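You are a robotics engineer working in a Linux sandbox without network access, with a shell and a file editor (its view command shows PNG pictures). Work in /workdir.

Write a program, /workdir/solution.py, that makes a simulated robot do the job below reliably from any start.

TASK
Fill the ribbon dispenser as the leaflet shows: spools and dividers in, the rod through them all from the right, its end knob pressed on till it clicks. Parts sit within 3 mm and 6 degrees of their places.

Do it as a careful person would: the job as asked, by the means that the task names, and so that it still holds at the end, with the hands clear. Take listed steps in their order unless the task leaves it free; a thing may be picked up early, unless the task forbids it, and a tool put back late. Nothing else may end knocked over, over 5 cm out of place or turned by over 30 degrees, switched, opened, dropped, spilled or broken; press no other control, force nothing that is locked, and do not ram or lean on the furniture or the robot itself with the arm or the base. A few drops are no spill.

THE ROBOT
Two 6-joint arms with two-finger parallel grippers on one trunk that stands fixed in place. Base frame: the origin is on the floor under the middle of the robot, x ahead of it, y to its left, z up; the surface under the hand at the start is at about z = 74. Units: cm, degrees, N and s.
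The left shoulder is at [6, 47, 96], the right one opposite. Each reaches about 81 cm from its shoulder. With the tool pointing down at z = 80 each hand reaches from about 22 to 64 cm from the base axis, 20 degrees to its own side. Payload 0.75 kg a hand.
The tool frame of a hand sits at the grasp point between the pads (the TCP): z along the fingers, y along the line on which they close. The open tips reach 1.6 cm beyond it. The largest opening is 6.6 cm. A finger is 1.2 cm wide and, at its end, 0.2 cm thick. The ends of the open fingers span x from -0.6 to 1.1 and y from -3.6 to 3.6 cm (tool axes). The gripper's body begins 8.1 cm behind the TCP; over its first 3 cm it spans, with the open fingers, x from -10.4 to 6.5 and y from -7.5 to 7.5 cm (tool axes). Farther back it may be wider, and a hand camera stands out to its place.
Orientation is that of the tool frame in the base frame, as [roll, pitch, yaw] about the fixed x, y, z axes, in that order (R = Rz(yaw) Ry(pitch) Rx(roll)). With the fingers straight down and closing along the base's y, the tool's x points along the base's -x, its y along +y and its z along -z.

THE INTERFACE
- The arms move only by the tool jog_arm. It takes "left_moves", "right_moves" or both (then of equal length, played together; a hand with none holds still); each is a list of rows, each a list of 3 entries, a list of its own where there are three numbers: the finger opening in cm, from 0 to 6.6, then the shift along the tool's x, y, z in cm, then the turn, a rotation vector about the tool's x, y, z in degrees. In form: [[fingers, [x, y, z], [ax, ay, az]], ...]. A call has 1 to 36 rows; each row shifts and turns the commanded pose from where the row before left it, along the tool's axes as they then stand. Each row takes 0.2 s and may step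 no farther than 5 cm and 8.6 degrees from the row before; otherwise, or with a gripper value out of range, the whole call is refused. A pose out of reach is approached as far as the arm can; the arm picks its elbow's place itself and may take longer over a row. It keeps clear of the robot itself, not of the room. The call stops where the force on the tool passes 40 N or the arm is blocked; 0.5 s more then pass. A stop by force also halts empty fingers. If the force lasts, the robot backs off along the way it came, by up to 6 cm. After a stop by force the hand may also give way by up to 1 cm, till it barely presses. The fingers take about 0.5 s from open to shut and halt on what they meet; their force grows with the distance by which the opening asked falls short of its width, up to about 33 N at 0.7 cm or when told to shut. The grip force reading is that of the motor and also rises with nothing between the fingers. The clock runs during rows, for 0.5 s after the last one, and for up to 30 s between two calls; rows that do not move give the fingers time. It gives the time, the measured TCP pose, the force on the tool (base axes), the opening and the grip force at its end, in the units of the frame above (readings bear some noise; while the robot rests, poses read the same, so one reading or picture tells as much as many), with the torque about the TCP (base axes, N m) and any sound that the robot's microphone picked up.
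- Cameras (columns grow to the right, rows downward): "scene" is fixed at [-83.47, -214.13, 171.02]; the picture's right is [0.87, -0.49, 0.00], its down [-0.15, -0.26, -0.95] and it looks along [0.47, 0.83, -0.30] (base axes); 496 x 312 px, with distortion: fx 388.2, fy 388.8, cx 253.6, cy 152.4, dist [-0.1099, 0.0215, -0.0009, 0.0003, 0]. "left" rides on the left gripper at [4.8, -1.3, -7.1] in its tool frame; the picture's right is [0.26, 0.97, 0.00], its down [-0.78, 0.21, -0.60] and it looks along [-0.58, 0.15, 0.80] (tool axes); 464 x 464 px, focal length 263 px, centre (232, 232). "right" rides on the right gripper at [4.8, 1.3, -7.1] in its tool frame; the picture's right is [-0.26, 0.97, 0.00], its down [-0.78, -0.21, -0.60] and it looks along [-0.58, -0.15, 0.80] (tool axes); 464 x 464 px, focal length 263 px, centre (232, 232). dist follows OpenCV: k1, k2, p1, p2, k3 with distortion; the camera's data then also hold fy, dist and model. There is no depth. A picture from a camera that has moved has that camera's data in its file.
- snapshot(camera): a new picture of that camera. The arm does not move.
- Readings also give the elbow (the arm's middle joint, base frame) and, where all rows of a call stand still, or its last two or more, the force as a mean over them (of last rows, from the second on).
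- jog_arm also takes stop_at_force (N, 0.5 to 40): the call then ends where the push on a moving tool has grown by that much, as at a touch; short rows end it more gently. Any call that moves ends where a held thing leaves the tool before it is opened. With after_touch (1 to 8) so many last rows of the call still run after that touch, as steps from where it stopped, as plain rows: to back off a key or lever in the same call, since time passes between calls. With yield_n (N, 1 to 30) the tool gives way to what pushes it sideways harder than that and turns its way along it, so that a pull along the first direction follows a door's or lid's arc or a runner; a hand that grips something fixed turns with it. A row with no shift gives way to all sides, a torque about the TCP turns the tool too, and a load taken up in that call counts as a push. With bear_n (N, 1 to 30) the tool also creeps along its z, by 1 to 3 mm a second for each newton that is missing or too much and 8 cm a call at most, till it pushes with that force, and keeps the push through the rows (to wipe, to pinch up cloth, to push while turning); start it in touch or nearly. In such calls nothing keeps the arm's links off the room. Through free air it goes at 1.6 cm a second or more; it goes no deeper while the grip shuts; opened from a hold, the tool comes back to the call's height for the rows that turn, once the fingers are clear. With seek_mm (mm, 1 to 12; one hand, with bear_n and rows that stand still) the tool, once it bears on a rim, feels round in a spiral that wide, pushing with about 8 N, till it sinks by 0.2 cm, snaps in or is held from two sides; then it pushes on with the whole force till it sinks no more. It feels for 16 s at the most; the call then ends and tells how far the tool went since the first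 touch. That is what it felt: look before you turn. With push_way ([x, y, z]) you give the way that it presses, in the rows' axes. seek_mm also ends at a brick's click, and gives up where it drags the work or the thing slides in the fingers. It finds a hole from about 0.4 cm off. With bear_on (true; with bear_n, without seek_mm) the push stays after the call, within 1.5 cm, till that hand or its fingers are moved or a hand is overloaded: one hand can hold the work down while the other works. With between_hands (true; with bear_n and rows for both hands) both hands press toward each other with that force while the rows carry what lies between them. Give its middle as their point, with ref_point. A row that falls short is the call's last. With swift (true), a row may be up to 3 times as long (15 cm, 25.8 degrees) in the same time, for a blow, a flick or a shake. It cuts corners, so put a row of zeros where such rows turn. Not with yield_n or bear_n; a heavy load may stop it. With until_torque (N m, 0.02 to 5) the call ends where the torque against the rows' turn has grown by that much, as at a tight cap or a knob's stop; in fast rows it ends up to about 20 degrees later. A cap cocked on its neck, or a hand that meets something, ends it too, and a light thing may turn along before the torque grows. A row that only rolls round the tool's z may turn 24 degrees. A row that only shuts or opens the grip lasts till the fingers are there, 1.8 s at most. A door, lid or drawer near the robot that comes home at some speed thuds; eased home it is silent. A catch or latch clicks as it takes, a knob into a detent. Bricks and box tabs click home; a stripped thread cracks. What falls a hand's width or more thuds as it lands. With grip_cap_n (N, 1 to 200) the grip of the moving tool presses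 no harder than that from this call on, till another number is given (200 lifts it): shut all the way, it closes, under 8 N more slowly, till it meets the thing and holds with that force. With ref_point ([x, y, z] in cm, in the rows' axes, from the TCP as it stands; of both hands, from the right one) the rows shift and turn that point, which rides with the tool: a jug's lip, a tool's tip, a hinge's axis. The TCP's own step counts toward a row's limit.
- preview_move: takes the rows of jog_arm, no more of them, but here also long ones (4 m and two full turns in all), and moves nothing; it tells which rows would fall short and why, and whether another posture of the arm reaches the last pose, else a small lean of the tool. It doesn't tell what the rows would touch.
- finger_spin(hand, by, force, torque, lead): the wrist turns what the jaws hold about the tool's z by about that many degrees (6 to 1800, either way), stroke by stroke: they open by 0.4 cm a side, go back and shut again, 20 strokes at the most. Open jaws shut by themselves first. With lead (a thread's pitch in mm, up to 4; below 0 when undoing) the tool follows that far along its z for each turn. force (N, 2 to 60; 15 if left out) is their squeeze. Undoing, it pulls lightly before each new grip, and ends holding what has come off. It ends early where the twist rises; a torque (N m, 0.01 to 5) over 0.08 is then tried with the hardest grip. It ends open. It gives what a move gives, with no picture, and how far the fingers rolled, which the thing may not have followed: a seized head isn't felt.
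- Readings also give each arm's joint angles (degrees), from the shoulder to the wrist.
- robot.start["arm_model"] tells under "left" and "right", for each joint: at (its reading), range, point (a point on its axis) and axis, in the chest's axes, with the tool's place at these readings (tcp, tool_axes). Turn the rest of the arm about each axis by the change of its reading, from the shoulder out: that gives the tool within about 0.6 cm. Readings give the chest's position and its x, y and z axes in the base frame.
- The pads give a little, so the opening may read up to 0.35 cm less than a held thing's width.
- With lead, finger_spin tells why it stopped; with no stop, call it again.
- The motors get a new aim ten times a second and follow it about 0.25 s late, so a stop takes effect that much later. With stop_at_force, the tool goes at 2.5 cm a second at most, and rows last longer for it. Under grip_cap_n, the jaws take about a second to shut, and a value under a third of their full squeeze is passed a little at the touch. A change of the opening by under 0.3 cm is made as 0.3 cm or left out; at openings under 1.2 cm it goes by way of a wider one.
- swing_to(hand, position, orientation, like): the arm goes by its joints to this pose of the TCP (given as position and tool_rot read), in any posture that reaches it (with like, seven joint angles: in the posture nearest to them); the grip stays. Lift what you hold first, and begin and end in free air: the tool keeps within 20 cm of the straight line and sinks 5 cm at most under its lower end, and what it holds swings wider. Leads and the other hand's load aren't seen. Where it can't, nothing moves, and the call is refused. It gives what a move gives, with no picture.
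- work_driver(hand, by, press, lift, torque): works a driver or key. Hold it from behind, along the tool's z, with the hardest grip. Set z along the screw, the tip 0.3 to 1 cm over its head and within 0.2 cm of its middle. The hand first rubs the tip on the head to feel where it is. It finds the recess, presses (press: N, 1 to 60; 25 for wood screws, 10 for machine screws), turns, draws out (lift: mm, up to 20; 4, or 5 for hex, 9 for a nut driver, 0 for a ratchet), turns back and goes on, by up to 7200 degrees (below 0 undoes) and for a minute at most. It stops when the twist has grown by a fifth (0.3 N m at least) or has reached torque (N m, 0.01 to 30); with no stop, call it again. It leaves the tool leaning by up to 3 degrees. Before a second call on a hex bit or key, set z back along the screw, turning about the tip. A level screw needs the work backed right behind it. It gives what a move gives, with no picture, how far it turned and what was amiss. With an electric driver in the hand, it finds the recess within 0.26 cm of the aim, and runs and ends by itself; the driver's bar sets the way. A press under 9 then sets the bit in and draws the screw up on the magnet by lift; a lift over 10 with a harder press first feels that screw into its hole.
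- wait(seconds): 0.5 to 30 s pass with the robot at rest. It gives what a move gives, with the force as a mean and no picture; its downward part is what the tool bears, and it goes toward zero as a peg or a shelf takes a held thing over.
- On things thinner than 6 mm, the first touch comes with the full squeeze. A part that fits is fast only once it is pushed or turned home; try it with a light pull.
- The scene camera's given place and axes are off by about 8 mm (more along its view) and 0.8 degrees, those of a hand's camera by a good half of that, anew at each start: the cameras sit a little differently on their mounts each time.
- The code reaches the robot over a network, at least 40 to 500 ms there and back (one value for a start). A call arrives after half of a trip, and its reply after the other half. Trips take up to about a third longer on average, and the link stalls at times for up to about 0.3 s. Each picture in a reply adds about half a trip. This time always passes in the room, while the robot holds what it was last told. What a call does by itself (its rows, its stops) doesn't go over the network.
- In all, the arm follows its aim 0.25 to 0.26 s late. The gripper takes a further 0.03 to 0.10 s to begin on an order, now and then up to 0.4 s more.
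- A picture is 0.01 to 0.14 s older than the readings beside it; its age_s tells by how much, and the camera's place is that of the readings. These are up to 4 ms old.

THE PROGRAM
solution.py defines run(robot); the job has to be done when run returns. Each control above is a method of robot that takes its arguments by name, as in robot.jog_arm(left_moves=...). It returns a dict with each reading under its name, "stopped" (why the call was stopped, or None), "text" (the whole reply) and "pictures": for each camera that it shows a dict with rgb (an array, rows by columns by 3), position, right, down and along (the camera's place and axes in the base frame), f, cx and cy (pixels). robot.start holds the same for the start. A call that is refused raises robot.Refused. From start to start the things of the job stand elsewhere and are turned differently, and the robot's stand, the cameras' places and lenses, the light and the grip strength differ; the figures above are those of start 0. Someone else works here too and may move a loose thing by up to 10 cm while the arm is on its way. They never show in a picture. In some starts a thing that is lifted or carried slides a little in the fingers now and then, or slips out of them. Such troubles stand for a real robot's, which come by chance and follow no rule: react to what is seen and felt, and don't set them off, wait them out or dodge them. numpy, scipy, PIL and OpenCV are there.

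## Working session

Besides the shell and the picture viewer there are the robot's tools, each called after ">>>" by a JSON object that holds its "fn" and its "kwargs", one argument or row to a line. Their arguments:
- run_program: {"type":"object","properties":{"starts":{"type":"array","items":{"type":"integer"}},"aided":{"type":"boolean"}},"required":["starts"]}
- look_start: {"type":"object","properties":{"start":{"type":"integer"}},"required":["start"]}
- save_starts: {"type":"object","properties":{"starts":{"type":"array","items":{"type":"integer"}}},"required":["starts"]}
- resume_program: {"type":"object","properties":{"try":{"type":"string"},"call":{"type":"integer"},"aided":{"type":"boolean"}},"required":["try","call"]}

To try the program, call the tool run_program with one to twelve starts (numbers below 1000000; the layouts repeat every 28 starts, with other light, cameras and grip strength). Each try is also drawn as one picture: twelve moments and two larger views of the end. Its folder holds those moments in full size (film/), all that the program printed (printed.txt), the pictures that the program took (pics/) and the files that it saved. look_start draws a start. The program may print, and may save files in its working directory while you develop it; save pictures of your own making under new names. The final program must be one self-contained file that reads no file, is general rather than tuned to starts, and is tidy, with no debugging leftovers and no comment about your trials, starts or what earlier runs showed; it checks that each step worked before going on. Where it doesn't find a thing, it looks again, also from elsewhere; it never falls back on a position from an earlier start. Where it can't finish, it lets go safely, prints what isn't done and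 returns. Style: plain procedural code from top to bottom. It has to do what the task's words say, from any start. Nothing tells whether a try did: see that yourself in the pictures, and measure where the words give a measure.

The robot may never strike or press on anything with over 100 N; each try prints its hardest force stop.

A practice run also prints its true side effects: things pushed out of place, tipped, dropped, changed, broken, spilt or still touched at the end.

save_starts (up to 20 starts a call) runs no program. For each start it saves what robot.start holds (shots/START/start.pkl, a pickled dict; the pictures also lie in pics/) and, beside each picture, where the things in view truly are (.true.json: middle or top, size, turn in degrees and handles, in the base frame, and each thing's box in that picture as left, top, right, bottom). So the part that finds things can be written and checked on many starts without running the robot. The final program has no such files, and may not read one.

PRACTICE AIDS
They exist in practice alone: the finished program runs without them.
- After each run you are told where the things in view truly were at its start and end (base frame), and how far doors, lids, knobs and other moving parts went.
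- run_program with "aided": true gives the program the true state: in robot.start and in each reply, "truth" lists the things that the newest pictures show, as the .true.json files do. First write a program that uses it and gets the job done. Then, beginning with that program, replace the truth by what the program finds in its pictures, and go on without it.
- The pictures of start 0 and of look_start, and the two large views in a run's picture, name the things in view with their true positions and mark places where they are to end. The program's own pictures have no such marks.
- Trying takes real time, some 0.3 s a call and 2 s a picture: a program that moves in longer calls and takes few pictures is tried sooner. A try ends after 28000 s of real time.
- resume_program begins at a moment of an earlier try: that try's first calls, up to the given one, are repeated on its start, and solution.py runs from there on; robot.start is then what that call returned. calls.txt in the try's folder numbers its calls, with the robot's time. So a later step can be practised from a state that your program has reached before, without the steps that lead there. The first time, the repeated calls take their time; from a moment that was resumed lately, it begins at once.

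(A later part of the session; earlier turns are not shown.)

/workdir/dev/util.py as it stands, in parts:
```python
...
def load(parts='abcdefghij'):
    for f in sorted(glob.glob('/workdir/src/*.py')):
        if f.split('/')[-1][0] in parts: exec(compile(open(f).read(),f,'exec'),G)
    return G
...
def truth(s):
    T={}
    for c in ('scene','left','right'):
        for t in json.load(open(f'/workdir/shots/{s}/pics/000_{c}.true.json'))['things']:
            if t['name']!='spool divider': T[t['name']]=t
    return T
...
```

```bash
cd /workdir && cat src/e_see.py dev/util.py
```

```text
# ---------------------------------------------------------------- seeing

def take_view(job, arm):
    """A new picture of a hand's camera, placed as the arm's model has it, with the hands left out."""
    picture = job.robot.snapshot(camera=arm.side)["pictures"][arm.side]
    arm.joints = backward(arm, camera_pose(picture) @ inverse(arm.told_mount))
    carry_along(arm)
    view, other = make_view(picture), other_arm(job, arm)
    view.pose = tool_pose(arm) @ arm.mount
    for corners in hand_corners(arm.sign, arm.width)[:4]:
        hide(view, apply(tool_pose(arm), corners), 3)
    for corners in hand_corners(other.sign, other.width):
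        hide(view, apply(tool_pose(other), corners), 3)
    return view


def calibrate_camera(job, arm):
    """Find how the camera sits on its hand from the fingers in its pictures."""
    sights = []
    for opening in (2.6, WIDE_OPEN):
        set_fingers(job, arm, opening)
        view = make_view(job.robot.snapshot(camera=arm.side)["pictures"][arm.side])
        view.pose = arm.told_mount
        sights.append((view, [make_thing("fingers", finger_shape(arm.width), pose())], []))
    fit = align(sights, arm.told_mount, spread(0.4, 0.4))
    if fit.share < 0.5:
        return False
    arm.mount = arm.told_mount @ inverse(step_pose(fit.step))
    return True


def besides(job, *names):
    return [thing for name, thing in job.things.items() if name not in names and not thing.lost]


def look(job, arm):
    """A picture located against board and holder; a Kalman step learns the arm's errors from it."""
    view, tool = take_view(job, arm), tool_pose(arm)
    back = tool[:3, :3].T
    slopes = np.c_[np.block([[back, back @ np.cross(np.eye(3), tool[:3, 3]).T], [0 * back, back]]),
                   slopes_of(arm, arm.joints + arm.offsets)]
    arm.doubt += np.diag(np.r_[[0.01] * 3, [0] * 3, [0.02] * 6] ** 2)
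    prior = slopes @ arm.doubt @ slopes.T + spread(0.05, 0.15)
    kit = [job.things["board"], job.things["holder"]]
    fit = align([(view, kit, besides(job, "board", "holder"))], tool, prior)
    view.located = fit.share > 0.45 and fit.support > 50
    if view.located:
        gain = arm.doubt @ slopes.T @ np.linalg.inv(prior)
        change = gain @ step_between(step_pose(fit.step), pose())
        arm.base, arm.offsets = step_pose(change[:6]) @ arm.base, arm.offsets + change[6:]
        arm.doubt -= gain @ (prior - np.linalg.inv(np.linalg.inv(prior) + fit.information)) @ gain.T
        view.pose = tool @ inverse(step_pose(fit.step)) @ arm.mount
        carry_along(arm)
    measure_light(job, view)
    return view


def measure_light(job, view):
    """Take brightness and tint of white from those of the board."""
    spots = np.array(list(product(np.arange(-12, 13, 2), np.arange(-35, 36, 2), [0])))
    pixels, depth = project(view, spots)
    pixels = pixels[(depth > 1) & (sample(view.free, pixels.clip(-9, 9999)) > 0)]
    if len(pixels) > 20:
        view.white = np.median(sample(view.features, pixels), axis=0) - COLOURS["board"]


def fit_thing(job, thing, views, doubt, pivot=None):
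    """Fit a thing to pictures without changing it; the doubt is about the pivot's axes."""
    pivot = thing.pose if pivot is None else pivot
    fit = align([(view, [thing], besides(job, thing.name)) for view in views], pivot, doubt)
    fit.pose = pivot @ step_pose(fit.step) @ inverse(pivot) @ thing.pose
    return fit


def locate(job, thing, views, doubt, pivot=None):
    """Bring a thing's pose up to date; tells if it was seen near where it was thought to be."""
    fit = fit_thing(job, thing, views, doubt, pivot)
    seen = fit.share > 0.42 and fit.support > 15
    if seen:
        thing.pose = fit.pose
    return seen


def locate_held(job, arm, views, slack=1.0):
    """Find how a thing lies in the fingers."""
    doubt = spread(np.array([0.25, 0.06, 0.25]) * slack, np.array([1.2, 4, 1.2]) * slack)
    seen = locate(job, arm.held, views, doubt, tool_pose(arm) @ pose(TIP))
    arm.hold = inverse(tool_pose(arm)) @ arm.held.pose
    return seen


def locate_holder(job, views):
    """The holder has a little play between its stops."""
    holder = job.things["holder"]
    if locate(job, holder, views, spread((0.06, 0.06, 1e-3), (1e-3, 1e-3, 0.3))):
        holder.pose = pose(holder.pose[:3, 3] * [1, 1, 0], turn(Z, yaw_of(holder.pose)))


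def yaw_of(frame):
    return np.arctan2(frame[1, 0], frame[0, 0]) / DEG


def aimed(arm, target, yaw, tilt, distance):
    """A pose whose camera has the target at this distance, in the part of the picture below the fingers."""
    axes = turn(Z, yaw) @ turn(Y, 180 - tilt)
    sight = unit(np.array([-0.33, 0.09 * arm.sign, 0.94]))
    return pose(target - axes @ (arm.mount[:3, 3] + distance * sight), axes)


def look_from(job, arm, goal):
    if length(miss_at(arm, goal, TIP)[0]) > 1.5 or miss_at(arm, goal, TIP)[1] > 5:
        travel(job, arm, goal)
    return look(job, arm)


def find_holder(job, view):
    """The holder's rough pose from the teal in a picture, or None."""
    spots = [spot for spot in on_level(view, patches(view, "teal", 150)[:6], 2) if length(spot[:2]) < 62]
    poses = [pose(spot * [1, 1, 0], turn(Z, yaw)) for spot in spots[:3] for yaw in range(-18, 19, 6)]
    found = search([view], job.things["holder"].shape, poses, 6, 0.6)
    return found[0][1] if found and found[0][0] > 35 else None


def page_contrast(view, rim, inward):
    """How much a rim, given in any number of places, looks like that of a white page."""
    inside, outside = (project(view, rim + way * inward)[0].clip(-9, 9999) for way in (0.5, -0.9))
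    step = sample(view.features, inside)[..., 0] - sample(view.features, outside)[..., 0]
    like = np.minimum(sample(likeness(view, "white"), inside) + 0.7, (step - 0.07) / 0.12).clip(-1, 1)
    return (like * sample(view.free, inside) * sample(view.free, outside)).sum(1)


def find_leaflet(job, views):
    """Locate the leaflet behind the board by the rim of its page; tells if it was seen."""
    up = unit(np.array([13.2, 0, 26.6]))
    rim = [(y * Y + 0.3 * Z, up) for y in np.arange(-20, 21, 1.6)]
    rim += [(side * 21 * Y + 0.3 * Z + high * up, -side * Y) for side in (1, -1) for high in np.arange(1, 20, 1.6)]
    rim, inward = np.swapaxes(rim, 0, 1)
    best = 0, None
    for x in np.arange(12, 44, 0.5):
        places = np.array([(x, y, TABLE_Z) for y in np.arange(-30, 30, 0.5)])
        for axes in (turn(Z, yaw) for yaw in range(-24, 25, 2)):
            scores = sum(page_contrast(view, places[:, None] + rim @ axes.T, inward @ axes.T) for view in views)
            best = max(best, (scores.max(), pose(places[scores.argmax()], axes)), key=lambda hit: hit[0])
    if best[0] < 14:
        return False
    job.things["leaflet"] = make_thing("leaflet", leaflet_shape(), best[1])
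    locate(job, job.things["leaflet"], views, spread((0.3, 0.3, 0.03), (0.05, 0.3, 0.8)))
    return True


def ground_at(place):
    return 0.0 if abs(place[0]) < 13 and abs(place[1]) < 36 else TABLE_Z


def spool_poses(view, pixel):
    """Ways in which a spool could stand or lie at this pixel."""
    poses = []
    for height, axes in [(SPOOL_HALF, turn(X, 90))] + [(SPOOL_RADIUS, turn(Z, yaw)) for yaw in range(0, 180, 15)]:
        ground = ground_at(on_level(view, [pixel], height)[0])
        poses.append(pose(on_level(view, [pixel], ground + height)[0], axes))
    return poses


def find_spool(job, colour, view):
    """Search a picture for a spool; tells if it was found."""
    spool, fits = make_thing(colour, spool_shape(colour), pose()), []
    others = besides(job, colour)
    pixels = patches(view, colour)[:12]
    spots = on_level(view, pixels, 2.5)
    in_front = cast(others, view.pose[:3, 3], rays_through(view, pixels))[0] > length(spots - view.pose[:3, 3]) - 4
    for pixel in pixels[in_front & (np.abs(spots[:, :2]) < 58).all(1)][:3]:
        for score, spool.pose in search([view], spool.shape, spool_poses(view, pixel), 2.4, 0.3, others)[:3]:
            if score > 1:
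                level = np.diag([0.35, 0.35, 0.2, 2 * DEG, 2 * DEG, 7 * DEG]) ** 2
                fits.append(fit_thing(job, spool, [view], level, pose(spool.pose[:3, 3])))
    best = max(fits, key=lambda fit: fit.merit, default=None)
    if best is None or best.share < 0.42 or best.support < 15:
        return False
    spool.pose = best.pose
    job.things[colour] = spool
    return True
import sys,glob,pickle,json,time
import numpy as np,cv2
G={}
def load(parts='abcdefghij'):
    for f in sorted(glob.glob('/workdir/src/*.py')):
        if f.split('/')[-1][0] in parts: exec(compile(open(f).read(),f,'exec'),G)
    return G
def overlay(view,things,s=2,others=(),gain=1.25,g=None):
    g=g or G
    im=np.clip(cv2.resize(view.rgb[...,::-1],None,fx=s,fy=s,interpolation=cv2.INTER_CUBIC)*gain,0,255).astype(np.uint8)
    m=cv2.resize(view.free,None,fx=s,fy=s,interpolation=cv2.INTER_NEAREST)
    im[cv2.morphologyEx(m,cv2.MORPH_GRADIENT,np.ones((2,2)))>0]=(255,255,0)
    if things:
        e=g['visible_edges'](view,list(things),list(others))
        if len(e.points)>=4:
            off,sc=g['match_edges'](view,e,2)
            for u,o,c in zip((e.pixels+.5)*s-.5,off,sc):
                u=u.round().astype(int); im[u[1]:u[1]+2,u[0]:u[0]+2]=(0,255,0) if c>.2 and abs(o)<1 else (255,0,255)
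    return im[::-1,::-1].copy()
def mont(ims,cols,out='/workdir/v/a.png'):
    H=max(i.shape[0] for i in ims);W=max(i.shape[1] for i in ims)
    ims=[cv2.copyMakeBorder(i,0,H-i.shape[0],0,W-i.shape[1],0) for i in ims]
    while len(ims)%cols: ims.append(np.zeros_like(ims[0]))
    cv2.imwrite(out,np.vstack([np.hstack(ims[i:i+cols]) for i in range(0,len(ims),cols)]))
def truth(s):
    T={}
    for c in ('scene','left','right'):
        for t in json.load(open(f'/workdir/shots/{s}/pics/000_{c}.true.json'))['things']:
            if t['name']!='spool divider': T[t['name']]=t
    return T
def start_view(s,h='left'):
    d=pickle.load(open(f'/workdir/shots/{s}/start.pkl','rb'));v=G['make_view'](d['pictures'][h])
    _,_,mount,true,share=[o for o in pickle.load(open('/workdir/dev/cams.pkl','rb')) if o[0]==s and o[1]==h][0]
    v.pose=true@mount
    for side in (1,-1):
        for c in G['finger_corners'](side,6.6): G['hide'](v,G['apply'](true,c),3)
    return v,np.array(truth(s)['ribbon holder']['centre'])*[1,1,0]+[0,0,74.9]
```

View /workdir/start0/pics/000_scene.png

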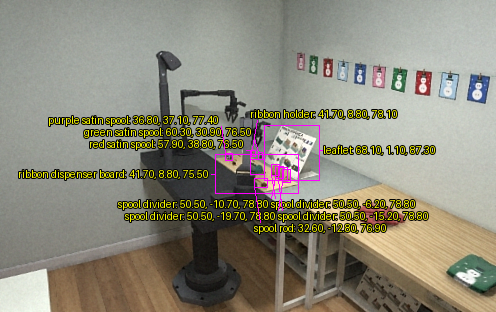

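```bash
cd /workdir && cat all_truth.txt | head -40; cat dev/t9.py; cat solution.py; ls runs runs/009*; python3 -c "
import json
print(json.dumps(json.load(open('shots/0/pics/000_scene.true.json')))[:3000])"
```

```text
== 0 [39.47, 37.75, 104.78] [34.58, -6.44, 99.07] [179.8, -1.1, 180.0] [0.0, 0.02, 96.0]
    red satin spool [57.9, 38.8, 76.5] [2.2, 5.0, 5.0] 104.0 8
    yellow satin spool [38.7, 40.8, 77.6] [2.2, 5.0, 5.0] -90.0 0
    green satin spool [60.3, 30.9, 76.5] [2.2, 5.0, 5.0] 167.0 8
    blue satin spool [54.2, 44.0, 77.4] [2.2, 5.0, 5.0] 61.0 2
    purple satin spool [36.8, 37.1, 77.4] [2.2, 5.0, 5.0] 7.0 35
    spool divider [50.5, -6.2, 78.8] [0.4, 6.2, 7.8] -90.0 0
    spool divider [50.5, -10.7, 78.8] [0.4, 6.2, 7.8] -90.0 0
    spool divider [50.5, -15.2, 78.8] [0.4, 6.2, 7.8] -90.0 0
    spool divider [50.5, -19.7, 78.8] [0.4, 6.2, 7.8] -90.0 0
    spool rod [32.6, -12.8, 76.9] [2.4, 2.4, 20.8] -180.0 90
    end knob [34.7, 24.3, 76.3] [2.4, 2.4, 2.0] -87.0 90
    ribbon holder [41.7, 8.8, 78.1] [17.4, 8.0, 6.5] -90.0 0
    ribbon dispenser board [41.7, 8.8, 75.5] [72.0, 26.0, 3.1] -90.0 0
    leaflet [68.1, 1.1, 87.3] [42.0, 19.3, 26.5] -90.0 0
== 1 [34.65, 23.51, 108.03] [34.53, -6.78, 99.41] [179.2, -0.9, -180.0] [0.01, 0.01, 96.0]
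    red satin spool [58.7, 28.4, 76.5] [2.2, 5.0, 5.0] 4.0 8
    yellow satin spool [38.4, 39.3, 77.4] [2.2, 5.0, 5.0] -119.0 5
    green satin spool [52.9, 17.1, 77.4] [2.2, 5.0, 5.0] 149.0 3
    blue satin spool [56.0, 43.4, 75.1] [2.2, 5.0, 5.0] 139.0 90
    purple satin spool [45.1, 31.1, 77.4] [2.2, 5.0, 5.0] -107.0 159
    spool divider [50.5, -11.2, 78.8] [0.4, 6.2, 7.8] -90.0 0
    spool divider [50.5, -15.7, 78.8] [0.4, 6.2, 7.8] -90.0 0
    spool divider [50.5, -20.2, 78.8] [0.4, 6.2, 7.8] -90.0 0
    spool divider [50.5, -24.7, 78.8] [0.4, 6.2, 7.8] -90.0 0
    spool rod [32.6, -17.8, 76.9] [2.4, 2.4, 20.8] -180.0 90
    end knob [34.7, 19.3, 76.3] [2.4, 2.4, 2.0] -90.0 90
    ribbon holder [41.7, 3.8, 78.1] [17.4, 8.0, 6.5] -90.0 0
    ribbon dispenser board [41.7, 3.8, 75.5] [72.0, 26.0, 3.1] -90.0 0
    leaflet [73.5, 1.5, 87.3] [42.0, 19.3, 26.5] -94.0 0
== 2 [41.04, 30.02, 106.09] [37.29, -64.87, 95.46] [179.5, -1.1, 179.8] [0.0, -0.02, 95.99]
    red satin spool [65.4, 33.0, 75.1] [2.2, 5.0, 5.0] -35.0 90
    yellow satin spool [45.2, 43.9, 77.4] [2.2, 5.0, 5.0] 69.0 5
    green satin spool [64.6, 21.3, 76.5] [2.2, 5.0, 5.0] 57.0 7
    blue satin spool [64.1, 41.5, 75.1] [2.2, 5.0, 5.0] -175.0 90
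    purple satin spool [49.9, 27.9, 77.4] [2.2, 5.0, 5.0] -174.0 5
    spool divider [55.5, -6.2, 78.8] [0.4, 6.2, 7.8] -90.0 0
    spool divider [55.5, -10.7, 78.8] [0.4, 6.2, 7.8] -90.0 0
    spool divider [55.5, -15.2, 78.8] [0.4, 6.2, 7.8] -90.0 0
    spool divider [55.5, -19.7, 78.8] [0.4, 6.2, 7.8] -90.0 0
from util import *
globals().update(load())
np.set_printoptions(suppress=True,linewidth=200,precision=1)
dv=divider_shape();ims=[]
kit=[make_thing('holder',holder_shape(),pose()),make_thing('board',board_shape(),pose()),make_thing('rod',rod_shape(),pose((-9.1,-31,2.0))),make_thing('knob',knob_shape(),pose((-7,15.5,1.36)))]+[make_thing(f'd{y}',dv,pose((x,y,0))) for x,y in RACK]
ft=G['fit_thing'];fits=[]
def ft2(*a,**k):
    f=ft(*a,**k);fits.append(f);return f
G['fit_thing']=ft2
for s in map(int,sys.argv[1:] or range(28)):
    v,O=start_view(s);w,_=start_view(s,'right');T=truth(s);job=Record(things={t.name:t for t in kit});t0=time.time()
    measure_light(job,v);measure_light(job,w);msg=''
    H=find_holder(job,w);msg+='H '+str(None if H is None else np.r_[H[:2,3],yaw_of(H)])
    fits.clear()
    if find_leaflet(job,[v,w] if s!=2 else [v]) and 'leaflet' in T:
        L=job.things['leaflet'].pose;b=max(fits,key=lambda f:f.merit);msg+=f" L {(apply(L,[9.65,0,0])+O-T['leaflet']['centre'])[:2]} {yaw_of(L)-T['leaflet']['yaw']-90:.1f} {b.share:.2f} {b.support:.0f}"
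    t1=time.time()
    for c in BAYS:
        fits.clear();t=T.get(c+' satin spool')
        if find_spool(job,c,v):
            P=job.things[c].pose;b=max(fits,key=lambda f:f.merit);flat=t['foot_top_z'][1]-t['foot_top_z'][0]<3
            e=length(P[:3,3]+O-t['centre']);a=angle_between(P[:3,1],Z if flat else turn(Z,t['yaw'])[:,0]);a=min(a,180-a)
            msg+=f" | {c[0]} {e:.1f} {a:.0f} {b.share:.2f}"+('!!' if e>.6 or a>8 else '')
        else: msg+=f" | {c[0]} --"
    print(s,msg,'%.1f %.1f'%(t1-t0,time.time()-t1))
    ims.append(overlay(v,[t for t in job.things.values() if t not in kit] if 0 else [t for n,t in job.things.items() if n in BAYS or n=='leaflet'],1.3))
if len(ims)<=6: mont(ims,3)
import sys,pickle
sys.path.insert(0,'/workdir/dev')
from util import *
globals().update(load('ab'))
L1,L2,L3,BEND=30.6,30.0,19.98,11.22
def fk(h,q):
    pl=turn(Z,-q[0]);up=pl@turn(Y,q[1]+BEND);fo=pl@turn(Y,q[1]+q[2]);ax=fo@turn(Z,-q[3])@turn(Y,q[4])@turn(Z,-q[5])
    return pose(np.array([6,47 if h=='left' else -47,96])+up[:,2]*L1+fo[:,2]*L2+ax[:,2]*L3,ax)
def ik(h,T):
    w=T[:3,3]-L3*T[:3,2]-[6,47 if h=='left' else -47,96];d=length(w)
    q1=-np.arctan2(w[1],w[0])/DEG;lean=np.arctan2(length(w[:2]),w[2])/DEG
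    up=lean-np.arccos((L1**2+d*d-L2**2)/(2*L1*d))/DEG;fo=lean+np.arccos((L2**2+d*d-L1**2)/(2*L2*d))/DEG
    R=(turn(Z,-q1)@turn(Y,fo)).T@T[:3,:3]
    return np.array([q1,up-BEND,fo-up+BEND,-np.arctan2(R[1,2],R[0,2])/DEG,np.arccos(R[2,2])/DEG,-np.arctan2(R[2,1],-R[2,0])/DEG])
def rp(r,h): return pose(r[h+'_position'],Rotation.from_euler('xyz',r[h+'_tool_rot'],degrees=True).as_matrix())
DOWN=np.diag([-1.,1,-1])
def run(robot):
    r=robot.start;log=[];H=('left','right')
    cmd={h:rp(r,h) for h in H};cq={h:ik(h,cmd[h]) for h in H}
    for h in H: print(h,cq[h].round(2),r[h+'_joint angles'])
    log.append(('start',dict(cq),r))
    def go(qs,n=1,tag='',**kw):
        mv={}
        for h,q in qs.items():
            rows=[]
            for k in range(n):
                T=fk(h,cq[h]+(q-cq[h])*(k+1)/n);s=step_between(cmd[h],T);cmd[h]=T
                rows.append([6.6,list(s[:3]),list(s[3:]/DEG)])
            cq[h]=q.copy();mv[h+'_moves']=rows
        r=robot.jog_arm(**mv,**kw);log.append((tag,{h:cq[h].copy() for h in H},r));return r
    def wait(t):
        r=robot.wait(seconds=t);log.append(('wait',{h:cq[h].copy() for h in H},r))
    q0={'left':ik('left',pose((40,8,90),turn(Y,-45)@DOWN))}
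    print(go({'right':ik('right',pose((38,-35,98),DOWN))},16,'big')['text'][-200:])
    print(go({'left':q0['left']-3},20,'big')['text'][-200:]);go(q0,3,'big')
    for i in range(2): go(q0,1,'zero')
    for i in range(12): go({'left':cq['left']+.012},1,'tiny')
    for i in range(14): go({'left':cq['left']+.04},1,'small')
    for i in range(6):
        go({'left':q0['left']-3},2,'back');go(q0,3,'again')
    for i in range(6):
        go({'left':q0['left']-3},2,'back');go(q0,15,'slow')
    pickle.dump(log,open('log.pkl','wb'))
runs:
002_start1
004_start0
005_start0
006_start1
007_start0
008_start3
009_start3

runs/009_start3:
calls.txt
film
film.png
log.pkl
pics
printed.txt
solution.py
{"time_s": 0.0, "things": [{"name": "red satin spool", "centre": [57.9, 38.8, 76.5], "size": [2.2, 5.0, 5.0], "yaw": 104.0, "tilt": 8, "foot_top_z": [73.7, 79.3], "box": [250, 150, 255, 156]}, {"name": "yellow satin spool", "centre": [38.7, 40.8, 77.6], "size": [2.2, 5.0, 5.0], "yaw": -90.0, "tilt": 0, "foot_top_z": [75.1, 80.1]}, {"name": "green satin spool", "centre": [60.3, 30.9, 76.5], "size": [2.2, 5.0, 5.0], "yaw": 167.0, "tilt": 8, "foot_top_z": [73.7, 79.3], "box": [258, 152, 262, 159]}, {"name": "blue satin spool", "centre": [54.2, 44.0, 77.4], "size": [2.2, 5.0, 5.0], "yaw": 61.0, "tilt": 2, "foot_top_z": [74.8, 80.0]}, {"name": "purple satin spool", "centre": [36.8, 37.1, 77.4], "size": [2.2, 5.0, 5.0], "yaw": 7.0, "tilt": 35, "foot_top_z": [73.9, 80.9], "box": [225, 153, 232, 160]}, {"name": "spool divider", "centre": [50.5, -6.2, 78.8], "size": [0.4, 6.2, 7.8], "yaw": -90.0, "tilt": 0, "foot_top_z": [74.9, 82.7], "box": [271, 164, 279, 175]}, {"name": "spool divider", "centre": [50.5, -10.7, 78.8], "size": [0.4, 6.2, 7.8], "yaw": -90.0, "tilt": 0, "foot_top_z": [74.9, 82.7], "box":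 [275, 166, 283, 178]}, {"name": "spool divider", "centre": [50.5, -15.2, 78.8], "size": [0.4, 6.2, 7.8], "yaw": -90.0, "tilt": 0, "foot_top_z": [74.9, 82.7], "box": [278, 167, 287, 180]}, {"name": "spool divider", "centre": [50.5, -19.7, 78.8], "size": [0.4, 6.2, 7.8], "yaw": -90.0, "tilt": 0, "foot_top_z": [74.9, 82.7], "box": [282, 169, 290, 182]}, {"name": "spool rod", "centre": [32.6, -12.8, 76.9], "size": [2.4, 2.4, 20.8], "yaw": -180.0, "tilt": 90, "foot_top_z": [75.6, 78.3], "box": [254, 178, 267, 187]}, {"name": "end knob", "centre": [34.7, 24.3, 76.3], "size": [2.4, 2.4, 2.0], "yaw": -87.0, "tilt": 90, "foot_top_z": [75.1, 77.5]}, {"name": "ribbon holder", "centre": [41.7, 8.8, 78.1], "size": [17.4, 8.0, 6.5], "yaw": -90.0, "tilt": 0, "foot_top_z": [74.9, 81.4], "box": [250, 159, 264, 174]}, {"name": "ribbon dispenser board", "centre": [41.7, 8.8, 75.5], "size": [72.0, 26.0, 3.1], "yaw": -90.0, "tilt": 0, "foot_top_z": [74.0, 77.1], "box": [215, 154, 298, 193]}, {"name": "leaflet", "centre": [68.1, 1.1, 87.3], "size": [42.0, 19.3, 26.5], "yaw": -90.0, "tilt": 0, "foot_top_z": [74.0, 100.5], "box": [264, 125, 319, 180]}]}
```

```bash
cd /workdir && cat mont.py; python3 mont.py v/a.png 2 1.6 shots/0/pics/000_left.png shots/0/pics/000_right.png; python3 - <<'E'
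import sys
sys.path.insert(0,'dev')
from util import *
for s in range(28):
    T=truth(s);O=np.array(T['ribbon holder']['centre'])
    print(s,O[:2].round(0),' '.join(f"{c[0]}({T[c+' satin spool']['centre'][0]-O[0]:.0f},{T[c+' satin spool']['centre'][1]-O[1]:.0f},{'F' if np.diff(T[c+' satin spool']['foot_top_z'])[0]<3 else int(T[c+' satin spool']['yaw']%180)})" if c+' satin spool' in T else c[0]+'?' for c in ('red','yellow','green','blue','purple')), 'L',(np.array(T['leaflet']['centre'][:2])-O[:2]).round(0) if 'leaflet' in T else None)
E
```

```text
import cv2,numpy as np,sys,os
# usage: mont.py out cols scale files...
out,cols,sc=sys.argv[1],int(sys.argv[2]),float(sys.argv[3])
ims=[]
for f in sys.argv[4:]:
    im=cv2.imread(f)
    if 'scene' not in f and 'film' not in f and 'noflip' not in f: im=im[::-1,::-1].copy()
    im=cv2.resize(im,None,fx=sc,fy=sc,interpolation=cv2.INTER_CUBIC if sc>=1 else cv2.INTER_AREA)
    cv2.putText(im,os.path.basename(f)[:-4],(5,18),0,0.55,(0,255,255),1)
    ims.append(im)
H=max(i.shape[0] for i in ims);W=max(i.shape[1] for i in ims)
ims=[cv2.copyMakeBorder(i,0,H-i.shape[0],0,W-i.shape[1],0) for i in ims]
while len(ims)%cols: ims.append(np.zeros_like(ims[0]))
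cv2.imwrite(out,np.vstack([np.hstack(ims[i:i+cols]) for i in range(0,len(ims),cols)]))
0 [42.  9.] r(16,30,104) y(-3,32,90) g(19,22,167) b(12,35,61) p(-5,28,7) L [26. -8.]
1 [42.  4.] r(17,25,4) y(-3,36,61) g(11,13,149) b(14,40,F) p(3,27,73) L [32. -2.]
2 [47.  9.] r(19,24,F) y(-2,35,69) g(18,12,57) b(17,33,F) p(3,19,6) L None
3 [37.  9.] r(8,24,90) y(-4,28,108) g(12,20,89) b(15,34,24) p(1,23,14) L [36.  7.]
4 [42.  9.] r(29,18,74) y(-3,32,90) g(12,9,72) b(8,27,89) p(2,22,19) L None
5 [42.  4.] r(14,26,103) y(-5,29,100) g(21,7,91) b(17,29,F) p(1,22,121) L None
6 [37.  9.] r(18,24,139) y(-3,32,90) g(11,10,82) b(12,29,131) p(1,19,63) L [29. -5.]
7 [42.  4.] r(11,21,66) y(-5,35,125) g(10,12,94) b(8,40,F) p(-5,27,113) L None
8 [42.  4.] r(8,20,136) y(-3,32,90) g(9,7,172) b(19,27,10) p(2,24,171) L None
9 [37.  9.] r(8,24,90) y(-3,32,90) g(16,19,F) b(15,29,158) p(1,21,0) L None
10 [37.  9.] r(8,24,90) y(-3,32,90) g(12,18,142) b(17,24,F) p(-3,24,90) L [30. 13.]
11 [47.  4.] r(11,28,123) y(-4,36,71) g(8,11,80) b(29,35,93) p(2,22,90) L None
12 [42.  9.] r(15,21,62) y(-3,32,90) g(16,8,104) b(17,27,F) p(0,20,62) L [34. -8.]
13 [42.  4.] r(23,20,94) y(-3,28,161) g(12,6,30) b(1,28,104) p(3,24,29) L [34. -1.]
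14 [42.  4.] r(14,21,177) y(-3,34,8) g(11,9,154) b(10,28,108) p(-2,19,167) L [32. -9.]
15 [37.  4.] r(13,21,148) y(-3,32,90) g(16,11,174) b(16,36,152) p(1,18,53) L None
16 [42. 14.] r(8,24,90) y(-3,32,90) g(17,15,21) b(18,31,177) p(-2,17,88) L None
17 [42.  4.] r(18,29,109) y(-3,32,90) g(17,17,100) b(12,34,34) p(2,22,116) L [30. -8.]
18 [47.  4.] r(12,21,157) y(-2,28,95) g? b(18,28,116) p(-3,24,90) L [30. -1.]
19 [37. 14.] r(8,24,90) y(-3,32,90) g(27,17,91) b(16,31,101) p(1,19,147) L [ 36. -10.]
20 [37.  4.] r(11,23,150) y(-3,32,90) g(16,14,84) b(12,29,55) p(0,20,125) L [36. -6.]
21 [47.  4.] r(12,26,79) y(-3,32,90) g(11,14,167) b(9,41,F) p(-5,21,100) L None
22 [37.  9.] r(8,24,90) y(-5,28,71) g(16,21,155) b(17,30,23) p(-3,24,90) L None
23 [42.  4.] r(11,26,66) y(-3,32,90) g(29,16,99) b(14,39,F) p(-3,24,90) L None
24 [42.  4.] r(16,25,57) y(-6,40,F) g(6,13,96) b(9,36,27) p(-4,28,84) L [35. -5.]
25 [37. 14.] r(28,17,77) y(-4,42,F) g(8,16,90) b(11,34,5) p(0,18,151) L [29. -7.]
26 [37.  4.] r(18,27,F) y(-3,32,90) g(11,12,43) b(17,32,F) p(3,21,120) L [35. 11.]
27 [42.  4.] r(13,19,76) y(-7,41,F) g(12,13,43) b(10,36,100) p(-2,28,50) L [30.  1.]
```

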